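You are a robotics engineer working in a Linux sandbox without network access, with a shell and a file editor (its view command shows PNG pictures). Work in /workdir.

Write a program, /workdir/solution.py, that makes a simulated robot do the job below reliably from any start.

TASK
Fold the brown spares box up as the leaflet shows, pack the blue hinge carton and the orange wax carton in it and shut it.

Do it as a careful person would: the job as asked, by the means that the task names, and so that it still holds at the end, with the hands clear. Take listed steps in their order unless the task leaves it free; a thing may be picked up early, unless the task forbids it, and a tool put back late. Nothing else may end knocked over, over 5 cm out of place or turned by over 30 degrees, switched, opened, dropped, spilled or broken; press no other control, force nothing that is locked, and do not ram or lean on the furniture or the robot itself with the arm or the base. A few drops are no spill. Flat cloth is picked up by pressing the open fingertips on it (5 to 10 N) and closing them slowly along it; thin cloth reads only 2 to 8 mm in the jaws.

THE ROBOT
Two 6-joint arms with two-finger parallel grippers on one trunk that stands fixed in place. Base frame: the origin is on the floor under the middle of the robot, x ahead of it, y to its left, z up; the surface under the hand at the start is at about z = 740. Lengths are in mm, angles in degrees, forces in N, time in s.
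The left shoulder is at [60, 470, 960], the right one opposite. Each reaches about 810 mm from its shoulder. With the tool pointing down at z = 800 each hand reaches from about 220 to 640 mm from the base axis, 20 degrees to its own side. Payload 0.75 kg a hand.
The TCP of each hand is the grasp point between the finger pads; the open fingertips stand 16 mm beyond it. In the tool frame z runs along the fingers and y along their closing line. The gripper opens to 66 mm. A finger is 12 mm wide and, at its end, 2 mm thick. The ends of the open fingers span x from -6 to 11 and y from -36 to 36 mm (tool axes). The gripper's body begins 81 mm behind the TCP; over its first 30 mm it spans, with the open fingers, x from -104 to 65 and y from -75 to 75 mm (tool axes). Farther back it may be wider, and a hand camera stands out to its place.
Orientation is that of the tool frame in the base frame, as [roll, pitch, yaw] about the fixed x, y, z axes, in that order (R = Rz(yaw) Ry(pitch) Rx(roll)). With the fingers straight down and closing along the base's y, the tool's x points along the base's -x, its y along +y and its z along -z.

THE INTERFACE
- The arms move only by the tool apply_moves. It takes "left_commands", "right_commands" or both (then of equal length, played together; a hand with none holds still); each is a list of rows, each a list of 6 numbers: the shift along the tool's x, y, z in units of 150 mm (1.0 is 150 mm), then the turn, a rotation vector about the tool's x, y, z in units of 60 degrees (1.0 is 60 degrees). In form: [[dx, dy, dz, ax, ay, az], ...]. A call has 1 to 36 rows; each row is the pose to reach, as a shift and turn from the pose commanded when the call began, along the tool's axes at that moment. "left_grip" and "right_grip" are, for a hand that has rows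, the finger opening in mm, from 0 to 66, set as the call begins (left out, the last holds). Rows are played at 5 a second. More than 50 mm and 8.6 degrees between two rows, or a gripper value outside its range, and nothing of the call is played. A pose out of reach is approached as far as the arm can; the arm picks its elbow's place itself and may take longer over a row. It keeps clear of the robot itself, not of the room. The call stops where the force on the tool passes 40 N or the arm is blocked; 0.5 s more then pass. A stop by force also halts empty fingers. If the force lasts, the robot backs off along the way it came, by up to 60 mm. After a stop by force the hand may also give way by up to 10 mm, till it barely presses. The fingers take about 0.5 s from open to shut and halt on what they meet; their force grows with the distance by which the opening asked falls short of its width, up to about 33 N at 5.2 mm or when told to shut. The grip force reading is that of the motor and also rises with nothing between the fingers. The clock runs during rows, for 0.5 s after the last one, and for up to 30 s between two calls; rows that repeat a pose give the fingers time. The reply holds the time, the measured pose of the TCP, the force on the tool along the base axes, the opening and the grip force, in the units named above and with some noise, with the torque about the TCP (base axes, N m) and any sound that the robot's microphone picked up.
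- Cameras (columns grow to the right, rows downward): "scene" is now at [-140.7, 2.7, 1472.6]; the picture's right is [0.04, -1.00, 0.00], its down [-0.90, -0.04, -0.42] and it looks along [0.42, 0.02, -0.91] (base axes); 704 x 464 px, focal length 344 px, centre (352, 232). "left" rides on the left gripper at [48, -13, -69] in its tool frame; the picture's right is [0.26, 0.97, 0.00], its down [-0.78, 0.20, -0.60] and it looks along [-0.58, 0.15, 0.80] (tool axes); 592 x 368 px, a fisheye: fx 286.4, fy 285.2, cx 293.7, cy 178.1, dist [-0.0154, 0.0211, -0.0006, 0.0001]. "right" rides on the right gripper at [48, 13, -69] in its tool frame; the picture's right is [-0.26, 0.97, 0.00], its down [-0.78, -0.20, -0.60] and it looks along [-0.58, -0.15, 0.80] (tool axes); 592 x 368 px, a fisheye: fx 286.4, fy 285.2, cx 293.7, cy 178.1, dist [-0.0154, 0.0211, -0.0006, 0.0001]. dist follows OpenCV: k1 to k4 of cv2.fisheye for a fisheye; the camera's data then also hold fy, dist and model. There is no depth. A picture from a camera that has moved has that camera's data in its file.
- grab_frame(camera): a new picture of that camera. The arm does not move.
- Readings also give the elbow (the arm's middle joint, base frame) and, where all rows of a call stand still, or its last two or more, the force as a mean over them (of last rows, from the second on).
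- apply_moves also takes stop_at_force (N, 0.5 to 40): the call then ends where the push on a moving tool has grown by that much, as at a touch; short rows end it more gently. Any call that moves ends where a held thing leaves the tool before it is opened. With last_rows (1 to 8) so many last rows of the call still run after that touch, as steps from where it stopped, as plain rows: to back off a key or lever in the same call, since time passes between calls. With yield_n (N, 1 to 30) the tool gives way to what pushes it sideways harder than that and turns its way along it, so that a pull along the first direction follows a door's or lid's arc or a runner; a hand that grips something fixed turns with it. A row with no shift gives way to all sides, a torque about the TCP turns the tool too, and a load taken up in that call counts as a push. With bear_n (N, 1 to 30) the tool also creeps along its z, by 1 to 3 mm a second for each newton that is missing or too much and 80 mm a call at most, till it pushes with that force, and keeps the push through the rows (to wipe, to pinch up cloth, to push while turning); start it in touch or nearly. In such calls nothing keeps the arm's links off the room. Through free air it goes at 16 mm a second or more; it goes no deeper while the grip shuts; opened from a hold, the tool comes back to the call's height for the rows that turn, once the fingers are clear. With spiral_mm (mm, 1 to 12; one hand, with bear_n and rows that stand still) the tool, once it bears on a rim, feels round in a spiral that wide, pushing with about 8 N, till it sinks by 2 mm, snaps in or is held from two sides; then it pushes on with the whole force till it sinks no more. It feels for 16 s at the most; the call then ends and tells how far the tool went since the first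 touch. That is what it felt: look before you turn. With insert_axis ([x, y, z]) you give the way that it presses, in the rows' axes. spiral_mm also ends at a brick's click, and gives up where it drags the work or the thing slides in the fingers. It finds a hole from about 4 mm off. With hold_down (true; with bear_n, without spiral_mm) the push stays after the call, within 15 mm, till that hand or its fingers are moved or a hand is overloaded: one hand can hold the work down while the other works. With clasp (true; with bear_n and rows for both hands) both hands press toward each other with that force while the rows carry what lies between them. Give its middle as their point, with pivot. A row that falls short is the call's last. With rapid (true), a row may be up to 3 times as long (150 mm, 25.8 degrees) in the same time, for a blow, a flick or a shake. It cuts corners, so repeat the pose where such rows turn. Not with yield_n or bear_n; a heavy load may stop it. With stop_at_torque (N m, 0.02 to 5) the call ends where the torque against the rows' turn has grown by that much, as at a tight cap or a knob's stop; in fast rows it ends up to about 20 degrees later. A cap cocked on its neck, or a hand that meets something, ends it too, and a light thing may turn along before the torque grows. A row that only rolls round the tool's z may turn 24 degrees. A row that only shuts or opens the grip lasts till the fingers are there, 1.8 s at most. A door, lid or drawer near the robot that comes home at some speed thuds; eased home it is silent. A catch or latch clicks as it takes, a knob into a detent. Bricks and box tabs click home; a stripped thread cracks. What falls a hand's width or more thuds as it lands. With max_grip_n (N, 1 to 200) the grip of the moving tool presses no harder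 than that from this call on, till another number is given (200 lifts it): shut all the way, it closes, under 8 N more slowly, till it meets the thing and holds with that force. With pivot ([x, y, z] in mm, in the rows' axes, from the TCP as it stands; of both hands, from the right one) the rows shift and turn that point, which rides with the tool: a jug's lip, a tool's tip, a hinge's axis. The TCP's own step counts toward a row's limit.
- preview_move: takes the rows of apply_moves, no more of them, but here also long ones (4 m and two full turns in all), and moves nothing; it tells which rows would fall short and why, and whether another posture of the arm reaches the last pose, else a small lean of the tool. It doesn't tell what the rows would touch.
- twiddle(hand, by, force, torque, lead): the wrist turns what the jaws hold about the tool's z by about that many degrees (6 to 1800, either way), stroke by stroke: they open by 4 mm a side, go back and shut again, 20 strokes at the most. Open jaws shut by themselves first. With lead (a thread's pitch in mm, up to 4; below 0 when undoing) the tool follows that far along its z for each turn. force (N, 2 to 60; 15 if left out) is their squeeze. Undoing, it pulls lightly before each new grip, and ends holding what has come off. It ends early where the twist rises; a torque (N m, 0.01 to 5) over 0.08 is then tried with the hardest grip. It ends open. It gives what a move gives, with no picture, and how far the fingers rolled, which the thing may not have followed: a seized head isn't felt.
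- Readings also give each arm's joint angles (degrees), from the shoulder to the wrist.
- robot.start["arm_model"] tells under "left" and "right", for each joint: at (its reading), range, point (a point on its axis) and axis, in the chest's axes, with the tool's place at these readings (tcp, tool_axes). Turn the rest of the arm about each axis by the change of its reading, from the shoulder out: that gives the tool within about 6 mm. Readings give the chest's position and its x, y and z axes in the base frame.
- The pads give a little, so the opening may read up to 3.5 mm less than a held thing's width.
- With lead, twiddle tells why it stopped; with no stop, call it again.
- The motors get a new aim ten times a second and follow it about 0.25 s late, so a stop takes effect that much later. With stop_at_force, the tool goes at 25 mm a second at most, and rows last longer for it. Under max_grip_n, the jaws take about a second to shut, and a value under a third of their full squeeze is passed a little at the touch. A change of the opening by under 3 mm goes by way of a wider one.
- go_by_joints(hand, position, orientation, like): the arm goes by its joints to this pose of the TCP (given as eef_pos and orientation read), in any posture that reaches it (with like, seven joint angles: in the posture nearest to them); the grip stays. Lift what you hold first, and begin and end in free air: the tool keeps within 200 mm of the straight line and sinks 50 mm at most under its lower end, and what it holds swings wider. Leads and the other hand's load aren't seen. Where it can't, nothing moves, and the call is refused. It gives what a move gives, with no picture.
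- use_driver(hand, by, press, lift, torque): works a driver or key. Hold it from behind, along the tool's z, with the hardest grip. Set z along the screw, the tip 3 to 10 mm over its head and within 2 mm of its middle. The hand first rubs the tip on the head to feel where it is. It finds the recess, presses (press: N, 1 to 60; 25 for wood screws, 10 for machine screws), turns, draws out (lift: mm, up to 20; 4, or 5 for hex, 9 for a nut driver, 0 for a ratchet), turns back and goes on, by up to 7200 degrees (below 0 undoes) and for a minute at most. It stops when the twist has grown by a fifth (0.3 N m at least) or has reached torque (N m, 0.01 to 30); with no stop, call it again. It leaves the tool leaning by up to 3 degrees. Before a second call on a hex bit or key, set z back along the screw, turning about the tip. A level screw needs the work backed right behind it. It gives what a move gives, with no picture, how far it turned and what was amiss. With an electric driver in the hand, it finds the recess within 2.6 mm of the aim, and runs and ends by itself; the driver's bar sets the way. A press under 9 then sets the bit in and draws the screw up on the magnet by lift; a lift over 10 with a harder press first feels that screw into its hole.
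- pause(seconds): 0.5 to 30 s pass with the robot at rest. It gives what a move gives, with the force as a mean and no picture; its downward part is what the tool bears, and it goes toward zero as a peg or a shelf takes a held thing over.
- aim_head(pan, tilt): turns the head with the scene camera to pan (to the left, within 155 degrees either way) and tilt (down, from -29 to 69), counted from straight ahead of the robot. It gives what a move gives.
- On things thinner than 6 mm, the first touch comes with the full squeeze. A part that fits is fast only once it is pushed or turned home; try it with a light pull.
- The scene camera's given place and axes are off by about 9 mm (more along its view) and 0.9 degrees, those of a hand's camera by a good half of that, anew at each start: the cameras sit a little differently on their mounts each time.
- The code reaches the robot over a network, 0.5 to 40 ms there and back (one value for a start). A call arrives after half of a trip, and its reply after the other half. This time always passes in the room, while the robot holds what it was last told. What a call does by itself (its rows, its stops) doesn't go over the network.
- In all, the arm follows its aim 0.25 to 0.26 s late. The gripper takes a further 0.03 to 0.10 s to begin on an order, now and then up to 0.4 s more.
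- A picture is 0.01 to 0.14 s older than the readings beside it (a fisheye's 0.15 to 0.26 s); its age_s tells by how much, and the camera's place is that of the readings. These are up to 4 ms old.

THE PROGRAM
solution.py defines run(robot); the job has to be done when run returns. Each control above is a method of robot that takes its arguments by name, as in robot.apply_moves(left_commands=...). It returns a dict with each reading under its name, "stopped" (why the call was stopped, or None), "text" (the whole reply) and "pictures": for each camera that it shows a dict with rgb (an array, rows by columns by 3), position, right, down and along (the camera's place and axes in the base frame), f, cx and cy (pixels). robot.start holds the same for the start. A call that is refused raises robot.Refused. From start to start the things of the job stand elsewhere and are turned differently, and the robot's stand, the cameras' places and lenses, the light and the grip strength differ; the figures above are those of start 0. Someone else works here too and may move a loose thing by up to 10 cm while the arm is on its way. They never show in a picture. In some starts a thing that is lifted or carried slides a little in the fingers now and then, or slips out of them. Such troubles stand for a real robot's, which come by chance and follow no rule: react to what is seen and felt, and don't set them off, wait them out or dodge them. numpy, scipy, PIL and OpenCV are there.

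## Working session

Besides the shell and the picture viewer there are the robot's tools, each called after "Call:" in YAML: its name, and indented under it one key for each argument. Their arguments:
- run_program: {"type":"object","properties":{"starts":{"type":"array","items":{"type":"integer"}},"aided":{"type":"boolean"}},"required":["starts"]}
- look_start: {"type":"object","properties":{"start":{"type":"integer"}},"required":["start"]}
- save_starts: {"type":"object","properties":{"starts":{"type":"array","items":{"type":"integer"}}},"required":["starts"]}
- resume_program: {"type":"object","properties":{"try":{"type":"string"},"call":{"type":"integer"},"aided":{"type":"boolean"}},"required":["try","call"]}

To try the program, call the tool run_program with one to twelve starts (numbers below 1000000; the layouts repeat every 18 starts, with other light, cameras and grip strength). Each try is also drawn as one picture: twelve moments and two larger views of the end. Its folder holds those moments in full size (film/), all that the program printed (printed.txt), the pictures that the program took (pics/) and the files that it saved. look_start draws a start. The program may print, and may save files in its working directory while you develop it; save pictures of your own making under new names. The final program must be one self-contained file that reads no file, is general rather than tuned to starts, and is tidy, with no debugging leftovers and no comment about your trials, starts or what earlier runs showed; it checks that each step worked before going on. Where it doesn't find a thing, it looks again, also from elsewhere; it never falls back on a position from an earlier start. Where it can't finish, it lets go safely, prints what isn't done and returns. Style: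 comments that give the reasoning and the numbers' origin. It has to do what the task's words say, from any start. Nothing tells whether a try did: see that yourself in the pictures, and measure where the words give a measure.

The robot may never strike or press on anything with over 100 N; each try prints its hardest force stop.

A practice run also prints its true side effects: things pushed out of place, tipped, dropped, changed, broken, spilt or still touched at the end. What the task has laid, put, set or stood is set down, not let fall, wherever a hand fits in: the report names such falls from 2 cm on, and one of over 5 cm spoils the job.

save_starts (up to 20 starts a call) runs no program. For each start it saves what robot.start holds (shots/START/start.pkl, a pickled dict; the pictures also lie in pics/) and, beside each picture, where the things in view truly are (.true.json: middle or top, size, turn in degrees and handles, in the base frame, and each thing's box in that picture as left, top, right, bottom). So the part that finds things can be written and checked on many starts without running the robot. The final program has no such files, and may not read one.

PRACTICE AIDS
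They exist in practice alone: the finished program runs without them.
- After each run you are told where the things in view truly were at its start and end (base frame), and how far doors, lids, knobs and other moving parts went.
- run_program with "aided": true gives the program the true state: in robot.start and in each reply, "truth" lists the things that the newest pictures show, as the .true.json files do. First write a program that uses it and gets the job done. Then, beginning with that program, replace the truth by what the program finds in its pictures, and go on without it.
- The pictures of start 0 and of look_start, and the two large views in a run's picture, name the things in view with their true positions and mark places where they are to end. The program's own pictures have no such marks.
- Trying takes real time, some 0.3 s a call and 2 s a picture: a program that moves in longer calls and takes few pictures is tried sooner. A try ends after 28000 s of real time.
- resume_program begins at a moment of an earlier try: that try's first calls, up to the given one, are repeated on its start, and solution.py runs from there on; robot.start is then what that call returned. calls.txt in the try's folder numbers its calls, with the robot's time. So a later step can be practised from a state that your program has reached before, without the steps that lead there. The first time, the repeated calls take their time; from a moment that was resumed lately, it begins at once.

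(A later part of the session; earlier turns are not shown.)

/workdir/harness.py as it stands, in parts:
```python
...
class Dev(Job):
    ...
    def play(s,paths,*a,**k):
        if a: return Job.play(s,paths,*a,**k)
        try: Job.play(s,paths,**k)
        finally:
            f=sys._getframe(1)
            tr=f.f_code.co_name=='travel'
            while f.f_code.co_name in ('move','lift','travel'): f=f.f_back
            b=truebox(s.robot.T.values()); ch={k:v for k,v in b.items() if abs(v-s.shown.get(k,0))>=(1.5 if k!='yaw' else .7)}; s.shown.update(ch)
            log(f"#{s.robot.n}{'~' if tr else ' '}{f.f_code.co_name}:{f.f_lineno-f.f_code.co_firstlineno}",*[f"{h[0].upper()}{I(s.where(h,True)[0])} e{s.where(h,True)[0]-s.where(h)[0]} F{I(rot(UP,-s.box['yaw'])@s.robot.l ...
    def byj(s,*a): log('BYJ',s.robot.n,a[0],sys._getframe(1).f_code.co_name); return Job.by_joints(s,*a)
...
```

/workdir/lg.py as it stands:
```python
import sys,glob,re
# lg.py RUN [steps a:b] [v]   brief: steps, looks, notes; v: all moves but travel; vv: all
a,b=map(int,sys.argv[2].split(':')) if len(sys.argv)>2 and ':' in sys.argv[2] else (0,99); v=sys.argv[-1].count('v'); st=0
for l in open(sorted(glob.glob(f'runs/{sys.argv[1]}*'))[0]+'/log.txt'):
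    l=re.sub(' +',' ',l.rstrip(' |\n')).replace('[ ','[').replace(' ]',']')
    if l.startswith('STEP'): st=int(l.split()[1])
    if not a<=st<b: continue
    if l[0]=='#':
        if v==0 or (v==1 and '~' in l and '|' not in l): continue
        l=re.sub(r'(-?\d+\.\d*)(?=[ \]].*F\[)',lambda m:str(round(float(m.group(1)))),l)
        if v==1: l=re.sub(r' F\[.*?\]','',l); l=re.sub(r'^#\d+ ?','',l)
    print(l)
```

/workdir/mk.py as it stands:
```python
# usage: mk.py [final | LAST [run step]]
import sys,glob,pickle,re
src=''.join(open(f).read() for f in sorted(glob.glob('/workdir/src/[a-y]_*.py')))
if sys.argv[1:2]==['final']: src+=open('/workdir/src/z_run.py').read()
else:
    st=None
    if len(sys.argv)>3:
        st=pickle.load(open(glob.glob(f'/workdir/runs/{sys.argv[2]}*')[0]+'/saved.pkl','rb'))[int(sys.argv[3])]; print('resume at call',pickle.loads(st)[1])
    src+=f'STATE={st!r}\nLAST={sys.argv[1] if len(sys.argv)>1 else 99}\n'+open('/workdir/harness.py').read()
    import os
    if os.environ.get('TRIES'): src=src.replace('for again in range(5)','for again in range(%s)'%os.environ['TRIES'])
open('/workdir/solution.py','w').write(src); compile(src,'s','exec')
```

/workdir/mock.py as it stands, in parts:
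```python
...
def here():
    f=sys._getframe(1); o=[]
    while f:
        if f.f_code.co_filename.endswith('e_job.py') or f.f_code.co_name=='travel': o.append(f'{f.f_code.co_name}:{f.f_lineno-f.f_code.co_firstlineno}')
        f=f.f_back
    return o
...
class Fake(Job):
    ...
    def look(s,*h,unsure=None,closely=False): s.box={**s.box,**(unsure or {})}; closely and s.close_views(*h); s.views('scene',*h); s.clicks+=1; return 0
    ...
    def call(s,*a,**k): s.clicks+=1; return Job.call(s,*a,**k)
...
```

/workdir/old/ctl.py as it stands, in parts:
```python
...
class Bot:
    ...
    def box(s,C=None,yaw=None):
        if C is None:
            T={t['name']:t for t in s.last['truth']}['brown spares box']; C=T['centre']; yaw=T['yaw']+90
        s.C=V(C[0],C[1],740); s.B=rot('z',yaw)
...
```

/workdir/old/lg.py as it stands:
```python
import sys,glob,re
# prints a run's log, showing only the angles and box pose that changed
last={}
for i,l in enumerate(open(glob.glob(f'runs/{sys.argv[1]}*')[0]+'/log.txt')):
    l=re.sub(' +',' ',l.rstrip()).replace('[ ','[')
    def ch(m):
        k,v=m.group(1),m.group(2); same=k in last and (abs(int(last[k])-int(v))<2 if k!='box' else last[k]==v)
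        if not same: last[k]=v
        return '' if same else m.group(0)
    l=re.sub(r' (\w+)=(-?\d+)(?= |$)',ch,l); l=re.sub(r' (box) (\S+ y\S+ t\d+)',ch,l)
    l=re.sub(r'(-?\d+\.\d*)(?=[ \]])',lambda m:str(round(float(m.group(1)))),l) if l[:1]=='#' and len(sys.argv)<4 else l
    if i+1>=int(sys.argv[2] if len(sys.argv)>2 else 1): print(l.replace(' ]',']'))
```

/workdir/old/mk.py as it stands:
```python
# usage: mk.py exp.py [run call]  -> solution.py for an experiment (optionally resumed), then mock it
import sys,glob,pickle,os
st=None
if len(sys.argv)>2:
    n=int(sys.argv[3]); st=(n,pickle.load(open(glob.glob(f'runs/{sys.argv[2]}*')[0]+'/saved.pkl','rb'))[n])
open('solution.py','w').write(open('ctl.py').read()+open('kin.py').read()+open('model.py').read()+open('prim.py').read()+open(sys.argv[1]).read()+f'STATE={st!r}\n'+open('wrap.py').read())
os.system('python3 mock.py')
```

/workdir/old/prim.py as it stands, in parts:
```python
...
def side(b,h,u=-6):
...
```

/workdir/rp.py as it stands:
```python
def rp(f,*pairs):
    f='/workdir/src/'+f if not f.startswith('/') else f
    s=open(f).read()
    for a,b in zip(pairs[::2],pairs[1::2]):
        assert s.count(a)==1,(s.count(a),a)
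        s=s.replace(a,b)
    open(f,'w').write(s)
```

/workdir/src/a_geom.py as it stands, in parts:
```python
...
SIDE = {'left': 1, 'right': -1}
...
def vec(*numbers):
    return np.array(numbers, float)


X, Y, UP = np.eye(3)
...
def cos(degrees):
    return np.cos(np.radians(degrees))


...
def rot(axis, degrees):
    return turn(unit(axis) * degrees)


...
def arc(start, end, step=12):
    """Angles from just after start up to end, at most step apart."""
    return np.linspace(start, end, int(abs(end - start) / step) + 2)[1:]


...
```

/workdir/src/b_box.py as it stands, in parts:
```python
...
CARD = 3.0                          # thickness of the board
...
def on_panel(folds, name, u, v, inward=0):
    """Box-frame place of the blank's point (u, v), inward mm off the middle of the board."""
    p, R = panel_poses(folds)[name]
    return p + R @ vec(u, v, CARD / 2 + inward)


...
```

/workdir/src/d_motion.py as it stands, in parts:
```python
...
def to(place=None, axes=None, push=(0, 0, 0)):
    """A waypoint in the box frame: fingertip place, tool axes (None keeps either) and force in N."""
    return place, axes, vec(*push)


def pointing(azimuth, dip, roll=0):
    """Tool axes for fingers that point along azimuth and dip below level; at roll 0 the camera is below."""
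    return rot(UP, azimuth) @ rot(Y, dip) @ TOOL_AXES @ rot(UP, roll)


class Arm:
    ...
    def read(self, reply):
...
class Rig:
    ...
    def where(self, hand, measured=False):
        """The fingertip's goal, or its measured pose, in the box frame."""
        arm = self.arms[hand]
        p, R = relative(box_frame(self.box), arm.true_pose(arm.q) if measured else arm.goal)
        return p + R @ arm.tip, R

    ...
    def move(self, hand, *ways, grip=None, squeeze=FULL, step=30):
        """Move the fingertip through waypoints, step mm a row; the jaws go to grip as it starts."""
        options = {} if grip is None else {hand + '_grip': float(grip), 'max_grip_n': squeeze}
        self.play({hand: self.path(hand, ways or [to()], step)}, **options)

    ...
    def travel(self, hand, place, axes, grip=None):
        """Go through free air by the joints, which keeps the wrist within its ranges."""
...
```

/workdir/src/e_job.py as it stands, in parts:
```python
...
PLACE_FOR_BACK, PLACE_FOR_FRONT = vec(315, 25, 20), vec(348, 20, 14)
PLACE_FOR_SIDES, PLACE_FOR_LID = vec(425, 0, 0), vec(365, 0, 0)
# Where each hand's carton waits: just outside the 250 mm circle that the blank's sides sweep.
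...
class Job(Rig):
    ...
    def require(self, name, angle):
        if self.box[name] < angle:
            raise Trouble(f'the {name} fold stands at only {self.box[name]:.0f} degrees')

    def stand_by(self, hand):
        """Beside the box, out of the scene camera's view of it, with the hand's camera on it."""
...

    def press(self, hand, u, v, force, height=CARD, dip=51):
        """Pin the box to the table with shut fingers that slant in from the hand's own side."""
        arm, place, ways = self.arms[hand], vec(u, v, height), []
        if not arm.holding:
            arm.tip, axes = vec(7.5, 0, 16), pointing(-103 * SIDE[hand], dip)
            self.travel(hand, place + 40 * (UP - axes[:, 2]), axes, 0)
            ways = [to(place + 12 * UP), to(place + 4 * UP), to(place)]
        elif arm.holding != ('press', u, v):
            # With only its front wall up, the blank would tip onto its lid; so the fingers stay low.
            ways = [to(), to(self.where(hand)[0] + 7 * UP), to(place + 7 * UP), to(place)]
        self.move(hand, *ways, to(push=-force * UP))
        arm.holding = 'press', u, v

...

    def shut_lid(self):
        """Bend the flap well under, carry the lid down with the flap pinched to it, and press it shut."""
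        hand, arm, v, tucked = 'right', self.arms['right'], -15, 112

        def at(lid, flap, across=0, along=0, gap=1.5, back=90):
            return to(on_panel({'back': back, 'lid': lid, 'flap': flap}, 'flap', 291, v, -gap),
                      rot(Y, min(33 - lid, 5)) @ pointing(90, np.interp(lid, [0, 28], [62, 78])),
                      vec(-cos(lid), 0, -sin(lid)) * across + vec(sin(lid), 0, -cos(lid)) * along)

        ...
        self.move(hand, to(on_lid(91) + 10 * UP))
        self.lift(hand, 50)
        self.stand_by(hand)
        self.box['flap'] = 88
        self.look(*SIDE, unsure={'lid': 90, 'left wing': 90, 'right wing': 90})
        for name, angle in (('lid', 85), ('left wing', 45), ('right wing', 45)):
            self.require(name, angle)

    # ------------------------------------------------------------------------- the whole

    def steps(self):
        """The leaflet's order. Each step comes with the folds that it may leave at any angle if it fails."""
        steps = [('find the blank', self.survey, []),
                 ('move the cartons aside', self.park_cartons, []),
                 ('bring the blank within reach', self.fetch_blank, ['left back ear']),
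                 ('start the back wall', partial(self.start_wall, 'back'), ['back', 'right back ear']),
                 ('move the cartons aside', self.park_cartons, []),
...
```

```bash
cd /workdir; python3 lg.py 061_start4 0:19 | grep -vE "^(STEP|BYJ)"; python3 lg.py 061_start4 19:20 v | head -32
```

```text
CAL [321. -29.4 7.5] [323. -35.3 6.9] [-7.5 -3.3 -8.4 -0.7 0.1 -0.7]
 [-0.5 0.5 -0. -2.6 3.1 -1.9 0.4 -1.3 -0.1 -1. 2. -0.7 -0.5 -0.2 -0.1]
 [0.4 -0.4 0.3 1.2 -1.2 0.2 -0.2 1.2 0.6 -0.8 1.3 -2.8 -0.1 0.2 0.2]
CARTON blue 18 [301.6 375.8 61.8] ([309.0, 369.0, 749.0], -119.0, 0) ['0.95']
CARTON blue 19 [300.3 373.5 62.] ([309.0, 369.0, 749.0], -119.0, 0) ['0.99']
CARTON blue 20 [300.1 370. 61.6] ([309.0, 369.0, 750.0], -119.0, 0) ['0.98']
SEAT [2.7 -1.7 4.7]
LOOK0 #81 [320.7 -29.6 7.5] err [-2.3 5.5 0.6]
LOOK1 #89 [321.1 -30.6 7.4] err [-2. 5.7 0.7] rbe=13/10
LOOK2 #100 [312.8 24. 19.6] err [-3.2 5.4 0.8] back=21/22 rbe=14/12
CARTON oran 27 [489.9 -353.3 146.2] ([487.0, -360.0, 749.0], 146.0, 0) ['0.93']
CARTON oran 28 [487.9 -351.7 147.] ([487.0, -360.0, 749.0], 146.0, 0) ['0.99']
CARTON oran 29 [488.3 -353.1 147.8] ([486.0, -361.0, 749.0], 146.0, 0) ['0.99']
SEAT [-2.7 0.2 3.7]
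LOOK3 #122 [313.4 22.8 19.6] err [-3.6 5.4 0.7]
LOOK4 #130 [314.5 23.3 19.5] err [-3.3 5.3 1.] rfe=13/8
LOOK5 #141 [351.1 19.2 13.7] err [-2.9 6.2 0.9] front=23/22 rfe=14/12
LOOK6 #156 [365.9 23.8 17.9] err [-3.3 7.1 0.6] front=90/90 lfe=-25/-21 rfe=-21/-21
LOOK7 #182 [361.1 26.9 17.7] err [-2.9 6.9 1.1] back=93/94 lid=0/-0 lbe=-45/-44 rbe=-44/-44 rw=-2/-3
LOOK8 #187 [360.5 25.9 17.3] err [-3.5 6. 0.8]
LOOK9 #201 [425.4 0.1 0.1] err [-3.4 6.7 0.6] lfe=-21/-21 lbe=-44/-44
LOOK10 #223 [426. 0.1 -0.2] err [-3.6 6.7 0.4] lfe=79/83 lbe=78/80
LOOK11 #230 [427.3 0.4 0.3] err [-3. 6.4 1.2]
LOOK12 #243 [427.3 1.1 -0.] err [-3.1 7.3 0.8] rfe=-20/-21 rbe=-46/-44
LOOK13 #265 [427.2 1.3 -0.] err [-3. 7.1 1.] rfe=74/82 rbe=80/80
LOOK14 #269 [425.8 0.9 0.5] err [-4. 6.7 1.5] rfe=74/82
LOOK15 #282 [428.5 3.9 1.4] err [-3.3 7.3 0.9] rfe=74/86 ro=47/46 ri=14/12
NOTE 289 heard click, click
LOOK16 #295 [428.8 4.4 1.] err [-2.8 7.4 0.8] ro=91/90
LOOK17 #302 [428.1 3.2 0.9] err [-3.6 6.1 0.8]
LOOK18 #309 [428.1 3.9 0.9] err [-3.3 6.8 0.7]
LOOK19 #322 [430.2 2.5 0.3] err [-2.6 6.9 0.8] lfe=79/86 lbe=78/83 lo=46/46 li=12/12
NOTE 329 heard click, click
LOOK20 #335 [429.7 1.8 0.5] err [-2.9 6.2 0.8] lo=88/90
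CARTON blue 74 [326.6 439.7 89.7] ([335.0, 433.0, 749.0], 89.0, 0) ['0.92']
CARTON blue 75 [326.2 438.5 89.] ([335.0, 433.0, 749.0], 89.0, 0) ['0.96']
CARTON blue 76 [328.7 435.4 88.] ([336.0, 433.0, 749.0], 89.0, 0) ['0.99']
SEAT [1.4 -2.5 4.4]
LOOK21 #351 [429.4 2.7 0.4] err [-3.4 7.1 0.9]
LOOK22 #355 [429.3 2.4 0.6] err [-3.5 6.8 1.1]
CARTON blue 79 [402. 189.8 0.6] ([402.0, 180.0, 762.0], 180.0, 2) ['0.97']
SEAT [2.4 -2.9 4.3]
CARTON blue 81 [433. 35.5 0.6] ([436.0, 31.0, 752.0], -180.0, 0) ['0.91']
CARTON blue 81 [435.3 38.3 2.4] ([436.0, 31.0, 752.0], -180.0, 0) ['0.90']
CARTON oran 82 [291.3 -291.1 92.4] ([289.0, -295.0, 749.0], -90.0, 0) ['0.93']
CARTON oran 83 [290. -289.4 90.] ([289.0, -295.0, 749.0], -90.0, 0) ['0.99']
CARTON oran 84 [286.4 -289.8 90.7] ([286.0, -295.0, 749.0], -90.0, 0) ['0.99']
SEAT [-1.2 -0.2 3.1]
LOOK23 #379 [429.9 2.9 0.4] err [-2.9 7.3 0.9]
LOOK24 #383 [429.7 2.8 0.6] err [-3.1 7.2 1.1]
CARTON oran 87 [402.1 -179.2 180.5] ([402.0, -186.0, 765.0], 180.0, 2) ['0.99']
SEAT [-1.2 -0.5 4.9]
CARTON oran 89 [433.8 -27. 0.] ([436.0, -37.0, 752.0], 180.0, 0) ['0.89']
CARTON oran 89 [444.1 -27.1 167.1] ([436.0, -37.0, 752.0], 180.0, 0) ['0.79']
LOOK25 #399 [429.7 3.1 0.8] err [-2.9 7.5 1.2]
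LOOK26 #406 [365.1 3.2 0.2] err [-3.3 6.1 1.] lid=1/-0 flap=2/-0
LOOK27 #417 [364.1 4.9 -0.1] err [-2.5 6.1 0.7] lid=2/0 flap=53/56 rw=-6/-6
LOOK28 #429 [363.6 6.6 0.3] err [-3. 6.3 0.7] back=89/89 lid=0/0 rw=87/86
LOOK29 #438 [364. 4.7 0.1] err [-3.4 5.9 0.4]
LOOK30 #444 [365.6 3.9 0.8] err [-2. 5.5 1.4] lid=1/0 lw=0/0
LOOK31 #456 [364.9 5. 0.3] err [-2.5 7. 1.1] back=89/89 lid=-0/-0 lw=88/87
STEP 19 shut the lid after call 456 t=858
BYJ 457 left travel
let_go:6 R[-67 -31 21] e[0 -1 -3] w2.0
let_go:7 R[-102 -59 99] e[0 1 0] w30.0
LOOK32 #466 [364.8 5.2 0.3] err [-2.6 7.2 1.1] lid=-1/-0 flap=54/56
press:10 L[-16 105 67] e[4 0 1] w0.0
shut_lid:22 R[50 -16 221] e[-3 -1 -2] w44.0
shut_lid:23 R[-11 -18 148] e[5 -3 -8] w59.5 | back=91 lid=17 flap=114
STOP 472 stopped in row 2 (right hand): the held thing left the tool; the commanded pose is now the
BYJ 472 left go_on
BYJ 473 right go_on
shut_lid:26 R[-4 -24 149] e[12 -9 -7] w33.6 | x=356 y=-6 yaw=-6 lid=14 flap=142
shut_lid:27 R[-29 -19 134] e[6 -4 1] w32.6 | x=353 yaw=-8 lid=30
let_go:9 L[-13 142 121] e[-1 1 0] w0.0 | x=347 y=-2 yaw=-6 lid=28 flap=134
~stand_by:7 L[-13 285 187] e[0 0 -3] w65.9 | x=335 yaw=-5 lid=24 flap=142
shut_lid:29 R[-62 -12 65] e[-5 3 -1] w34.4 | x=337 rw=89 lid=70 lw=89 flap=147
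shut_lid:34 R[-13 -11 116] e[15 4 29] w38.4 | x=340 yaw=-5 lid=45 flap=144
shut_lid:35 R[-23 -11 97] e[6 4 9] w61.5 | x=343 lid=58 flap=126
shut_lid:36 R[-11 -12 95] e[21 3 31] w64.5 | x=344 tilt=12 lid=72 flap=123
shut_lid:38 R[-24 -8 98] e[7 8 24] w64.8 | x=343 y=2 yaw=-4 tilt=0 lid=58
shut_lid:39 R[-31 -15 125] e[1 0 1] w60.1 | x=341 y=-4 yaw=-2 lid=45 flap=94
~stand_by:7 R[-14 -295 188] e[2 0 -2] w65.9 | x=345 y=-16 yaw=3 flap=86
LOOK33 #490 [343. -10.6 4.2] err [-2.4 5.4 0.7] lid=43/44 lw=86/88 rw=88/88
PRINT Trying to shut the lid: the lid fold stands at only 43 degrees
BYJ 491 left back_off
back_off:15 L[29 300 189] e[0 0 0] w65.9
back_off:17 L[29 300 189] e[0 0 0] w65.9
BYJ 495 right back_off
back_off:15 R[-13 -279 188] e[0 0 0] w65.9
back_off:17 R[-13 -279 188] e[0 0 0] w65.9
LOOK34 #503 [343.1 -10.1 4.1] err [-2.2 5.9 0.7] lid=42/44 flap=86/86
LOOK35 #509 [342.8 -10.7 4.1] err [-2.5 5.3 0.7] lid=43/44 flap=86/86
```

```bash
cd /workdir && python3 lg.py 061_start7 0:19 | grep -vE "^(STEP|BYJ)"; python3 lg.py 061_start7 19:20 v
```

```text
CAL [363.9 16.6 -32.6] [357.4 12.6 -33.3] [14.7 -12.5 3.1 0.5 -0.5 -1.1]
 [-0.4 -0.1 -0.1 -0.9 0.1 4.7 -0.1 0.4 -1.2 0.7 -2.7 -10.6 -0.1 0.2 -0.1]
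 [-0.2 -0. -0.2 2.2 -2.8 2.4 -0.4 -0.2 -0.4 0.9 -0. -3. 0.1 0. 0.1]
CARTON blue 18 [320.6 426.9 36.2] ([319.0, 422.0, 749.0], 35.0, 0) ['0.96']
CARTON blue 19 [318.9 424.7 35.1] ([319.0, 422.0, 749.0], 35.0, 0) ['0.98']
CARTON blue 20 [317.7 424.4 37.6] ([319.0, 422.0, 749.0], 35.0, 0) ['0.96']
SEAT [0.4 -0.1 4.4]
LOOK0 #81 [363.6 17. -32.6] err [6.2 4.3 0.6]
LOOK1 #89 [363.6 17.6 -32.6] err [5.9 4. 0.7] rbe=12/8
LOOK2 #100 [313.5 24.6 19.9] err [6.1 3.6 0.6] back=21/21 rbe=13/11
CARTON oran 27 [586.7 -337.3 4.] ([579.0, -344.0, 749.0], -177.0, 0) ['0.92']
CARTON oran 28 [588.5 -337.2 4.6] ([579.0, -344.0, 749.0], -177.0, 0) ['0.99']
CARTON oran 29 [589.5 -336.8 4.9] ([579.0, -344.0, 749.0], -176.0, 0) ['0.97']
SEAT [-15. 0.9 6.7]
LOOK3 #122 [313.4 24.6 19.9] err [6.2 3.6 0.7]
LOOK4 #130 [313.7 24.5 20.1] err [6.3 3.3 0.9] rfe=14/8
STOP 136 stopped in row 6 (right hand): the held thing left the tool; the commanded pose is now the
LOOK5 #144 [349.2 19.4 13.3] err [6.6 4. 0.7] front=2/0 rfe=8/11
PRINT Trying to start the front wall: the front fold stands at only 2 degrees
LOOK6 #154 [348.7 18.9 13.1] err [5.9 3.7 0.6] front=1/0 rfe=12/11
LOOK7 #159 [349.3 18.9 13.3] err [6.3 4.3 0.5] rfe=16/11
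LOOK8 #170 [349.8 18. 14.] err [5.4 4.2 0.9] front=24/23 rfe=15/11
LOOK9 #185 [363.7 21.8 17.8] err [5.4 4.6 0.4] front=88/91 lfe=-28/-26 rfe=-22/-26
LOOK10 #211 [348.9 26.4 21.4] err [5.8 4. 0.7] back=93/93 lid=1/0 lbe=-36/-38 rbe=-37/-38 rw=3/1
LOOK11 #216 [348.5 26.2 21.1] err [5.5 3.9 0.4]
LOOK12 #230 [427.1 0.5 -0.8] err [4.5 4.5 0.1] lfe=-26/-26 lbe=-37/-38
LOOK13 #252 [427.7 0.5 -0.9] err [4.9 4.5 0.1] lfe=73/82 lbe=79/81
LOOK14 #259 [429.3 1.2 -0.4] err [5.6 4.8 0.8] lfe=73/82
LOOK15 #272 [429.6 1.6 -0.1] err [5.4 4.6 0.5] lfe=73/82 rfe=-24/-26 rbe=-40/-38
LOOK16 #294 [430. 1.2 0.1] err [5.8 4.2 0.8] lfe=73/82 rfe=79/82 rbe=80/80
LOOK17 #298 [429.3 1.7 0.2] err [5.1 4.7 0.8] lfe=73/82
LOOK18 #311 [432. 3.9 1.] err [6.2 5.3 0.5] lfe=73/82 rfe=79/87 ro=46/46 ri=12/12
NOTE 318 heard click, click
LOOK19 #324 [429.6 1.6 -0.2] err [5.4 4.2 0.3] lfe=73/82 ro=90/90
LOOK20 #331 [429.2 1.9 -0.1] err [4.9 4.6 0.4] lfe=73/82
LOOK21 #338 [428.6 1.8 -0.7] err [5.7 4.9 0.3] lfe=73/82
LOOK22 #351 [432.2 0.9 -0.9] err [7.4 5.1 1.2] lfe=73/86 lo=46/46 li=15/13
NOTE 358 heard click, click
LOOK23 #364 [428.3 2.1 -0.7] err [4.9 4.3 0.1] lo=97/90
CARTON blue 81 [330.3 440.2 89.7] ([327.0, 434.0, 749.0], -91.0, 0) ['0.93']
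CARTON blue 82 [328.9 437.1 90.] ([327.0, 434.0, 749.0], -91.0, 0) ['0.94']
CARTON blue 83 [329.2 436.4 88.1] ([327.0, 434.0, 749.0], -90.0, 0) ['0.97']
SEAT [-1.2 -1.7 4.1]
LOOK24 #380 [428.4 2.5 -0.4] err [5. 4.7 0.4]
LOOK25 #384 [428.2 2.4 -0.2] err [4.8 4.6 0.6]
CARTON blue 86 [400.2 187.9 1.] ([394.0, 182.0, 763.0], -1.0, 1) ['0.98']
SEAT [-1.1 -1.1 4.8]
CARTON blue 88 [431.6 35.3 0.] ([426.0, 34.0, 752.0], 0.0, 0) ['0.87']
CARTON blue 88 [431.6 38.2 -0.6] ([426.0, 34.0, 752.0], 0.0, 0) ['0.93']
CARTON oran 89 [288.9 -291.6 90.] ([281.0, -294.0, 749.0], -90.0, 0) ['0.97']
CARTON oran 90 [289.8 -290. 90.] ([281.0, -294.0, 749.0], -90.0, 0) ['0.97']
CARTON oran 91 [290.4 -289.6 89.9] ([281.0, -294.0, 749.0], -91.0, 0) ['0.99']
SEAT [-1.1 1. 3.2]
LOOK26 #408 [428.9 2.1 -0.3] err [5. 4.9 0.7]
LOOK27 #412 [428.8 2.2 -0.5] err [5. 5. 0.5]
CARTON oran 94 [400.8 -180.3 180.8] ([392.0, -185.0, 764.0], 179.0, 2) ['0.99']
SEAT [-0.9 -0. 4.8]
CARTON oran 96 [432.3 -32.3 -0.8] ([426.0, -38.0, 752.0], 178.0, 0) ['0.98']
CARTON oran 96 [436.1 -34.7 -0.] ([426.0, -38.0, 752.0], 178.0, 0) ['0.86']
LOOK28 #428 [429. 1.8 -0.3] err [5.2 4.8 0.7]
LOOK29 #435 [365.8 1.8 1.1] err [6. 3.8 0.5] lid=1/0 flap=1/-0
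LOOK30 #446 [364.5 3.2 1.] err [5.7 3.6 0.5] lid=2/1 flap=55/56 rw=-2/-3
STOP 452 stopped in row 4 (right hand): the held thing left the tool; the commanded pose is now the
LOOK31 #461 [364.5 6. 1.7] err [5.5 3.6 0.6] back=89/89 lid=-0/0 rw=89/88
LOOK32 #470 [364.8 5.8 1.4] err [5.4 4.2 0.1]
LOOK33 #476 [365.2 6.3 2.] err [5.8 4.8 0.7] lid=-1/0 lw=1/0
LOOK34 #488 [366. 6.1 1.5] err [6.5 5.4 0.8] back=88/87 lid=-1/1 lw=86/86
STEP 19 shut the lid after call 488 t=872
let_go:6 R[-68 -31 23] e[0 -1 -1] w2.1 | y=0
let_go:7 R[-103 -59 99] e[0 1 0] w30.0
LOOK35 #497 [364.9 5. 1.4] err [5.7 4.8 0.9] lid=-0/1 flap=55/55
press:10 L[-17 103 67] e[3 -2 1] w0.0 | li=94 lt=85
shut_lid:22 R[56 -14 222] e[-2 1 -1] w44.1
shut_lid:23 R[-11 -17 152] e[5 -2 -4] w44.9 | back=91 lid=21 flap=119
shut_lid:26 R[-8 -18 149] e[8 -3 -7] w36.8 | lid=23 flap=128
shut_lid:27 R[-29 -19 135] e[6 -4 2] w36.5 | x=355 y=-2 yaw=-2 lid=34 lw=88 flap=126
let_go:9 L[-12 140 120] e[0 -1 -1] w0.0 | x=348 y=3
shut_lid:29 R[-61 -12 66] e[-5 3 0] w36.3 | x=351 yaw=-1 lid=74 flap=122
shut_lid:34 R[-31 -12 88] e[-3 3 0] w36.1 | x=354 yaw=0 lid=76 flap=101
shut_lid:35 R[-28 -15 85] e[0 0 -3] w60.3
shut_lid:36 R[-31 -15 65] e[0 0 1] w59.6 | lid=91 flap=89
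shut_lid:38 R[-31 -15 75] e[0 0 1] w60.3
shut_lid:39 R[-31 -15 125] e[1 0 1] w60.3
LOOK36 #518 [360.2 8.2 0.7] err [6. 4.6 0.7] lid=88/91 lw=90/89 rw=89/89
PRINT DONE
```

```bash
cd /workdir && sed -n 468,476p runs/061_start4/calls.txt | cut -c1-300; python3 lg.py 061_start4 19:20 vv | sed -n 8,22p;  python3 lg.py 061_start4 19:20 v | sed -n 33,52p; python3 lg.py 061_start7 5:6 vv | head -24
```

```text
468 894.8 s apply_moves
469 898.2 s apply_moves
470 899.6 s apply_moves
471 902.8 s apply_moves
472 904.3 s apply_moves
473 905.1 s go_by_joints
474 906.4 s go_by_joints
475 907.8 s apply_moves
476 909.9 s apply_moves
#467~press:5 L[-12 142 120] e[0 0 -1] F[-8 4 5] w0.0
#468 press:10 L[-16 105 67] e[4 0 1] F[-7 5 21] w0.0
#469~shut_lid:21 R[51 -104 253] e[-2 1 0] F[-13 -8 -4] w44.0
#470 shut_lid:22 R[50 -16 221] e[-3 -1 -2] F[-15 -13 -4] w44.0
#471 shut_lid:23 R[-11 -18 148] e[5 -3 -8] F[-7 -7 4] w59.5 | back=91 lid=17 flap=114
STOP 472 stopped in row 2 (right hand): the held thing left the tool; the commanded pose is now the
BYJ 472 left go_on
BYJ 473 right go_on
#475 shut_lid:26 R[-4 -24 149] e[12 -9 -7] F[6 5 -4] w33.6 | x=356 y=-6 yaw=-6 lid=14 flap=142
#476 shut_lid:27 R[-29 -19 134] e[6 -4 1] F[10 10 1] w32.6 | x=353 yaw=-8 lid=30
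#477 let_go:9 L[-13 142 121] e[-1 1 0] F[9 -5 -8] w0.0 | x=347 y=-2 yaw=-6 lid=28 flap=134
#478~stand_by:7 L[-13 285 187] e[0 0 -3] F[10 -2 -1] w65.9 | x=335 yaw=-5 lid=24 flap=142
#479 shut_lid:29 R[-62 -12 65] e[-5 3 -1] F[0 -1 6] w34.4 | x=337 rw=89 lid=70 lw=89 flap=147
#480 shut_lid:34 R[-13 -11 116] e[15 4 29] F[-9 -17 23] w38.4 | x=340 yaw=-5 lid=45 flap=144
#481 shut_lid:35 R[-23 -11 97] e[6 4 9] F[0 -2 6] w61.5 | x=343 lid=58 flap=126
press:10 L[-18 103 68] e[2 -2 2] w0.0 | li=97
~shut_lid:21 R[-61 -104 173] e[-1 0 -1] w44.0 | lt=82
shut_lid:22 R[-61 -15 144] e[-1 0 -1] w44.0
shut_lid:23 R[-36 -17 125] e[0 -2 -7] w44.5 | flap=125
shut_lid:26 R[-33 -18 125] e[3 -3 -7] w35.8 | flap=128
shut_lid:27 R[-43 -12 131] e[-7 2 -1] w33.7 | li=96 flap=109
let_go:9 L[-10 141 121] e[2 0 0] w0.0 | x=348 lid=48 flap=99
shut_lid:29 R[-54 -6 88] e[3 9 22] w37.2 | x=355 y=-11 yaw=5 front=91 lid=64
shut_lid:34 R[-29 -15 87] e[0 0 -1] w34.7 | y=-13 front=84 lid=78 flap=70
shut_lid:35 R[-29 -14 87] e[-1 1 -1] w59.6
shut_lid:36 R[-30 -14 71] e[1 1 6] w58.5 | lid=88 flap=6
shut_lid:38 R[-29 -14 77] e[2 1 2] w59.6 | lid=85 flap=18
shut_lid:39 R[-29 -15 124] e[2 0 0] w59.6 | lid=62 flap=21
LOOK36 #530 [352.3 -7.1 5.] err [-2.3 5.8 0.5] lid=61/62 flap=88/21 lw=92/88 rw=90/88
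PRINT Trying to shut the lid: the lid fold stands at only 61 degrees
BYJ 531 left back_off
back_off:15 L[28 296 194] e[0 0 0] w65.5
back_off:17 L[29 296 195] e[0 0 0] w65.5
BYJ 535 right back_off
back_off:15 R[-27 -282 190] e[0 0 0] w65.7
STEP 5 start the front wall after call 117 t=202
#118 let_go:9 L[18 89 74] e[-1 0 0] F[3 -9 -7] w0.0
#119~hover:3 R[-88 -105 73] e[0 1 0] F[-5 -5 3] w65.9
LOOK3 #122 [313.4 24.6 19.9] err [6.2 3.6 0.7]
#123 crank:12 R[-90 -106 2] e[-2 -1 0] F[2 0 25] w65.9 | back=20
#124 crank:14 R[-89 -108 2] e[-1 -2 -1] F[-5 -5 23] w59.8 | y=20
#125 crank:15 R[-89 -108 2] e[-1 -2 -1] F[-9 -10 24] w59.4 | rfe=32
#126 crank:18 R[-87 -106 52] e[1 -1 -1] F[10 7 -6] w65.9 | y=21 rfe=8
#127~hover:3 R[-97 -136 75] e[0 0 0] F[10 7 -4] w65.9
LOOK4 #130 [313.7 24.5 20.1] err [6.3 3.3 0.9] rfe=14/8
#131 take_ear:10 R[-97 -136 5] e[-1 0 0] F[2 2 5] w65.9
#132 take_ear:11 R[-97 -137 4] e[-1 -1 -1] F[1 1 3] w54.4
#133 drag:8 R[-80 -142 8] e[0 -1 0] F[-7 -5 3] w54.4 | x=342 y=17 yaw=14
#134~press:5 L[18 90 74] e[0 1 -1] F[-6 6 3] w0.0
#135 press:10 L[12 64 4] e[0 -1 1] F[-6 11 30] w0.0 | rfe=12
STOP 136 stopped in row 6 (right hand): the held thing left the tool; the commanded pose is now the
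BYJ 136 left go_on
BYJ 137 right go_on
#139 start_wall:17 R[-90 -134 23] e[0 0 0] F[12 9 -7] w44.1 | yaw=13
#140 start_wall:18 R[-91 -135 23] e[0 -1 0] F[9 6 -6] w65.9
#141 start_wall:20 R[-60 -126 98] e[1 0 1] F[1 1 -6] w65.9
LOOK5 #144 [349.2 19.4 13.3] err [6.6 4. 0.7] front=2/0 rfe=8/11
PRINT Trying to start the front wall: the front fold stands at only 2 degrees
BYJ 145 right back_off
```

View /workdir/runs/061_start4/film.png

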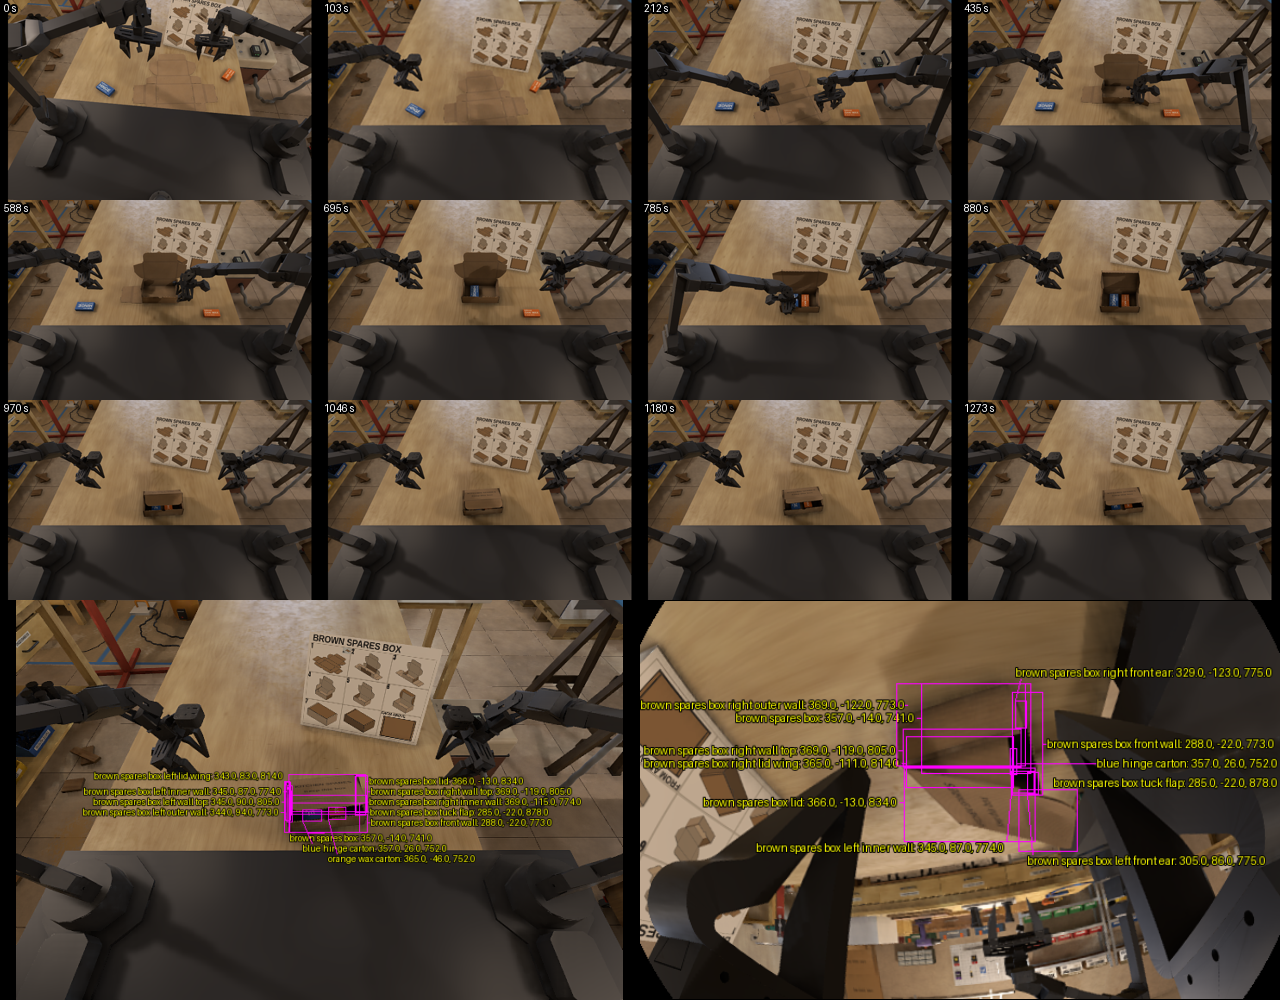

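```bash
cd /workdir && python3 - <<'E'
from rp import rp
s=open('src/e_job.py').read()
a=s.index('    def shut_lid('); b=s.index('    # ------------------------------------------------------------------------- the whole')
s=s[:a]+'''    def tuck_flap(self):
        """Straddle lid and flap, which bends the flap under, and swing both down till it is behind the front wall.

        To pass that wall the flap needs 103 degrees. It gets about 120 and no more, since its
        spring against the wall is what keeps the lid shut."""
        hand, arm, lid, flap = 'right', self.arms['right'], self.box['lid'], self.box['flap']

        def push(angle, along):
            return rot(Y, -angle) @ vec(-2, 0, -along)

        def on_flap(angle, bend, along, gap=0):
            angle = max(angle, lid)
            return to(on_panel({**self.box, 'lid': angle, 'flap': bend}, 'flap', 291, -15, -CARD / 2 - gap),
                      rot(Y, min(33 - angle, 5)) @ pointing(90, np.interp(angle, [0, 28], [62, 78])),
                      push(angle, along) * (gap == 0))

        arm.tip, (place, axes, _) = vec(4, 22, 16), on_flap(lid, flap, 0, 11)
        self.travel(hand, place + (0, -90, 30), axes, 44)
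        self.move(hand, to(place))
        self.box['back'] = 91                       # pulled forward, it rests on its ears
        self.move(hand, on_flap(14, flap + 10, 2), on_flap(22, 90, 5), on_flap(28, 112, 7), step=12)
        arm.tip = vec(4, 20, 16)
        self.move(hand, on_flap(28, 112, 5), grip=40)
        self.look('left', unsure={'lid': max(lid, 24), 'flap': 120})
        # The board sticks to the fingertips, so the swing starts from where the one on the lid really is.
        arm.tip = vec(4, -20, 16)
        place, axes = self.where(hand, measured=True)
        hinge = on_panel({'back': 91}, 'lid', 129.4, place[1], -CARD / 2)
        start = np.degrees(np.arctan2(hinge[0] - place[0], place[2] - hinge[2]))

        def swung(angle, tilt):
            return to(hinge + rot(Y, start - angle) @ (place - hinge), rot(Y, -tilt) @ axes, push(angle, 3 * cos(angle)))

        self.move(hand, *[swung(angle, angle - start) for angle in arc(start, 75, 5)])
        # The hand rights itself on the lid, opening as it goes, and so lets the flap spring against the wall.
        for share, opening in ((0.3, 40), (0.6, 52), (1, 64)):
            arm.tip = vec(4, -opening / 2, 16)
            self.move(hand, swung(77, 75 - start - 42 * share), grip=opening)
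        self.look('left', unsure={'lid': 77, 'flap': 98})
        self.require('lid', 66)
        self.require('flap', 85)

    def shut_lid(self):
        """Tuck the flap in and press the lid shut with one finger."""
        hand, arm = 'right', self.arms['right']

        def on_lid(angle):
            return on_panel({'back': 90, 'lid': angle}, 'lid', 220, -15, -CARD / 2)

        for either in SIDE:
            self.stand_by(either)
        self.look(*SIDE, unsure={name: self.box[name] for name in ('lid', 'flap')})
        if self.box['lid'] < 66:
            self.tuck_flap()
        else:
            arm.tip = vec(4, -32, 16)
            self.travel(hand, on_lid(self.box['lid']) + 50 * UP, pointing(90, 78), 64)
        self.move(hand, to(on_lid(91), rot(Y, 8) @ pointing(90, 78), -7 * UP), step=8)
        self.call('pause', seconds=20)              # the lid's crease relaxes meanwhile
        self.move(hand, to(on_lid(91) + 10 * UP), to(on_lid(91) + 90 * UP))
        self.stand_by(hand)
        self.box['flap'] = 88
        self.look(*SIDE, unsure={'lid': 90, 'left wing': 90, 'right wing': 90})
        for name, angle in (('lid', 85), ('left wing', 45), ('right wing', 45)):
            self.require(name, angle)

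'''+s[b:]
open('src/e_job.py','w').write(s)
rp('e_job.py','vec(365, 0, 0)','vec(380, 0, 0)',
'''    def press(self, hand, u, v, force, height=CARD, dip=51):
        """Pin the box to the table with shut fingers that slant in from the hand's own side."""
        arm, place, ways = self.arms[hand], vec(u, v, height), []
''','''    def press(self, hand, u, v, force):
        """Pin the blank to the table with shut fingers that slant in from the hand's own side."""
        arm, place, ways = self.arms[hand], vec(u, v, CARD), []
''','pointing(-103 * SIDE[hand], dip)','pointing(-103 * SIDE[hand], 51)')
rp('/workdir/harness.py'," w{s.arms[h].opening:.1f}\""," w{s.arms[h].opening:.1f}/{s.robot.last[h+'_finger_force']:.0f}\"")
E
python3 mock.py 99 4 | tail -8; TRIES=2 python3 mk.py 99 061_start4 19
```

```text
  326 r let_go:7 stand_by:3 pack:10 f+-right top 5 f+-right inner 5 f--front 7
  343 l set_down:3 pack:26 f+-floor 8 f--floor 7
  344 l set_down:7 pack:26 f+-floor 8 f--blue 4 f--floor 7
  365 r set_down:3 pack:26 f+-floor 8 f--floor 8
  366 r set_down:7 pack:26 f+-oran 3 f+-floor 8 f--floor 8
  378 l clamp_front:10 fold_flap:3 f--blue 7
  379 l clamp_front:11 fold_flap:3 f--blue 18
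layout 4 455 calls 114 pics 899 s
resume at call 456
```

Call:
resume_program:
  try: "061_start4"
  call: 456
  aided: true

```text
start 4: the program ran to its end; ended at 940 s after 34 calls; force stops 0; side effects: none; picture: runs/062_start4/film.png
truly, at the start (base frame, mm): brown spares box middle [323.0, -35.0, 741.0], turned -83.0 degrees; blue hinge carton middle [309.0, 369.0, 749.0], turned -119.0 degrees; brown spares box inside top [327.0, -35.0, 743.0], turned -83.0 degrees; orange wax carton middle [487.0, -360.0, 749.0], turned 146.0 degrees; brown spares box right outer wall middle [339.0, -174.0, 741.0], turned to 0.0 degrees (shut 90.0, open 0.0); brown spares box right back ear middle [435.0, -158.0, 741.0], turned to 0.0 degrees (shut 90.0, open 0.0); brown spares box right wall top middle [344.0, -209.0, 741.0], turned to 0.0 degrees (shut 90.0, open 0.0); brown spares box right inner wall middle [348.0, -243.0, 741.0], turned to 0.0 degrees (shut 90.0, open 0.0); brown spares box back wall middle [421.0, -24.0, 741.0], turned to -0.0 degrees (shut 90.0, open 0.0); brown spares box right front ear middle [243.0, -180.0, 741.0], turned to -0.0 degrees (shut 90.0, open 0.0); brown spares box right lid wing middle [532.0, -132.0, 741.0], turned to 0.0 degrees (shut 90.0, open 0.0); brown spares box front wall middle [226.0, -47.0, 741.0], turned to 0.0 degrees (shut 90.0, open 0.0); brown spares box lid middle [516.0, -12.0, 741.0], turned to -0.0 degrees (shut 90.0, open 0.0); brown spares box left wall top middle [303.0, 139.0, 741.0], turned to 0.0 degrees (shut 90.0, open 0.0); brown spares box left outer wall middle [307.0, 104.0, 741.0], turned to 0.0 degrees (shut 90.0, open 0.0); brown spares box left inner wall middle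 [299.0, 173.0, 741.0], turned to 0.0 degrees (shut 90.0, open 0.0)
truly, at the end (base frame, mm): brown spares box left wall top middle [354.0, 99.0, 805.0], turned to 80.9 degrees (shut 90.0, open 0.0); brown spares box right wall top middle [344.0, -111.0, 805.0], turned to 81.4 degrees (shut 90.0, open 0.0); brown spares box right outer wall middle [344.0, -114.0, 773.0], turned to 89.6 degrees (shut 90.0, open 0.0); brown spares box left outer wall middle [354.0, 103.0, 773.0], turned to 89.6 degrees (shut 90.0, open 0.0); brown spares box left inner wall middle [354.0, 95.0, 775.0], turned to 98.3 degrees (shut 90.0, open 0.0); brown spares box right inner wall middle [344.0, -107.0, 774.0], turned to 97.9 degrees (shut 90.0, open 0.0); brown spares box lid middle [349.0, -6.0, 802.0], turned to 90.8 degrees (shut 90.0, open 0.0); brown spares box tuck flap middle [285.0, -3.0, 772.0], turned to 88.7 degrees (shut 90.0, open 0.0); brown spares box front wall middle [280.0, -2.0, 773.0], turned to 84.5 degrees (shut 90.0, open 0.0); spares box leaflet middle [763.0, -160.0, 873.0], turned -105.0 degrees
truly, parts that move: brown spares box right outer wall turns from 90 (shut) to 0 (open) degrees: 0 at the start, -3.6 to 90.4 on the way, 89.6 at the end; brown spares box right back ear turns from 90 (shut) to 0 (open) degrees: 0 at the start, -78 to 144.8 on the way, 89.6 at the end; brown spares box right wall top turns from 90 (shut) to 0 (open) degrees: 0 at the start, -0.7 to 97 on the way, 81.4 at the end; brown spares box right inner wall turns from 90 (shut) to 0 (open) degrees: 0 at the start, 0 to 110.2 on the way, 97.9 at the end; brown spares box back wall turns from 90 (shut) to 0 (open) degrees: -0 at the start, -0.2 to 162.1 on the way, 91.2 at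 the end; brown spares box right front ear turns from 90 (shut) to 0 (open) degrees: -0 at the start, -42.7 to 146.9 on the way, 89.6 at the end; brown spares box right lid wing turns from 90 (shut) to 0 (open) degrees: 0 at the start, -17.6 to 156.7 on the way, 89.1 at the end; brown spares box front wall turns from 90 (shut) to 0 (open) degrees: 0 at the start, -0.5 to 150.5 on the way, 84.5 at the end
DONE
```

```bash
cd /workdir; python3 lg.py 062 19:20 vv | head -40
```

```text
STEP 19 shut the lid after call 456 t=859
#457~stand_by:7 L[-15 286 188] e[-1 1 -2] F[3 0 -2] w65.7/0 | x=367 y=-2 yaw=-1 front=90 rfe=90 ri=98 ro=90 rt=81 rbe=90 back=89 lfe=90 li=98 lt=81 lo=90 rw=86
#458 let_go:6 R[-67 -31 22] e[0 -1 -2] F[-1 -3 4] w2.0/25
#459 let_go:7 R[-102 -59 99] e[1 1 0] F[6 11 -4] w30.0/0 | flap=56
#461~stand_by:7 R[-17 -295 190] e[-1 0 0] F[10 4 -2] w65.9/0 | lw=87 lbe=90
LOOK0 #465 [364.8 5.3 0.4] err [-2.6 7.3 1.2] lid=-1/-0 flap=54/56
#466~tuck_flap:17 R[52 -104 252] e[-2 1 -1] F[-13 -8 -4] w44.0/0
#467 tuck_flap:18 R[50 -15 223] e[-3 0 0] F[-15 -13 -4] w44.0/0
#468 tuck_flap:20 R[-18 -16 149] e[1 -1 -5] F[-3 -3 6] w42.8/3 | back=91 lid=26 flap=120
STOP 469 stopped in row 1 (right hand): the held thing left the tool; the commanded pose is now the
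BYJ 469 left go_on
BYJ 470 right go_on
#472 tuck_flap:22 R[-17 -17 151] e[2 -2 -3] F[6 7 0] w40.3/1 | x=352 y=-4 yaw=-2 lid=17 flap=131
LOOK1 #475 [349. 2.6 -1.5] err [-3. 6.2 0.6] lid=17/17 flap=128/130
#476 tuck_flap:33 R[-20 -11 93] e[-2 2 6] F[-2 -1 14] w39.2/0 | rw=89 lid=72 lw=89
#477 tuck_flap:37 R[-20 -11 87] e[-1 3 3] F[-1 1 1] w40.9/4 | lid=75 flap=124
#478 tuck_flap:37 R[-14 -12 90] e[4 2 6] F[0 -4 -3] w51.5/4 | front=86 lid=73 flap=106
#479 tuck_flap:37 R[-15 -14 85] e[4 0 1] F[-4 -10 2] w64.5/0 | front=84 lid=76 flap=97
LOOK2 #482 [349. 1.3 -1.6] err [-2.3 6. 0.6] lid=76/76 flap=101/97
#483 shut_lid:15 R[-21 -17 65] e[3 -2 0] F[-5 -10 11] w64.1/0 | x=349 y=-6 lid=91 flap=89
#485 shut_lid:17 R[-22 -15 154] e[3 0 0] F[1 1 -6] w64.3/0
#486~stand_by:7 R[9 -290 190] e[0 1 0] F[9 4 -2] w64.3/0
LOOK3 #490 [346.7 0.4 -1.8] err [-2.4 6.4 0.8] lid=87/91 lw=84/89 rw=90/89
PRINT DONE
```

```bash
cd /workdir && python3 - <<'E'
from rp import rp
rp('e_job.py',
'''        def swung(angle, tilt):
            return to(hinge + rot(Y, start - angle) @ (place - hinge), rot(Y, -tilt) @ axes, push(angle, 3 * cos(angle)))

        self.move(hand, *[swung(angle, angle - start) for angle in arc(start, 75, 5)])
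        # The hand rights itself on the lid, opening as it goes, and so lets the flap spring against the wall.
        for share, opening in ((0.3, 40), (0.6, 52), (1, 64)):
            arm.tip = vec(4, -opening / 2, 16)
            self.move(hand, swung(77, 75 - start - 42 * share), grip=opening)
        self.look('left', unsure={'lid': 77, 'flap': 98})
''','''        def swung(angle):
            R = rot(Y, start - angle)
            return to(hinge + R @ (place - hinge), R @ axes, push(angle, 3 * cos(angle)))

        self.move(hand, *map(swung, arc(start, 75, 5)))
        # The hand rights itself on the lid and so lets the flap spring against the wall. The jaws
        # open only once the front finger is above that wall.
        for tilt, opening in ((24, 40), (12, 47), (0, 58)):
            arm.tip = vec(4, -opening / 2, 16)
            self.move(hand, to(swung(76)[0], rot(Y, -tilt) @ pointing(90, 78), -2 * UP), grip=opening)
        self.look('left', unsure={'lid': 76, 'flap': 100})
''',
'''            arm.tip = vec(4, -32, 16)
            self.travel(hand, on_lid(self.box['lid']) + 50 * UP, pointing(90, 78), 64)
''','''            arm.tip = vec(4, -29, 16)
            self.travel(hand, on_lid(self.box['lid']) + 50 * UP, pointing(90, 78), 58)
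''')
E
python3 mock.py 99 4 | tail -1; TRIES=3 python3 mk.py 99
```

```text
layout 4 455 calls 114 pics 899 s
```

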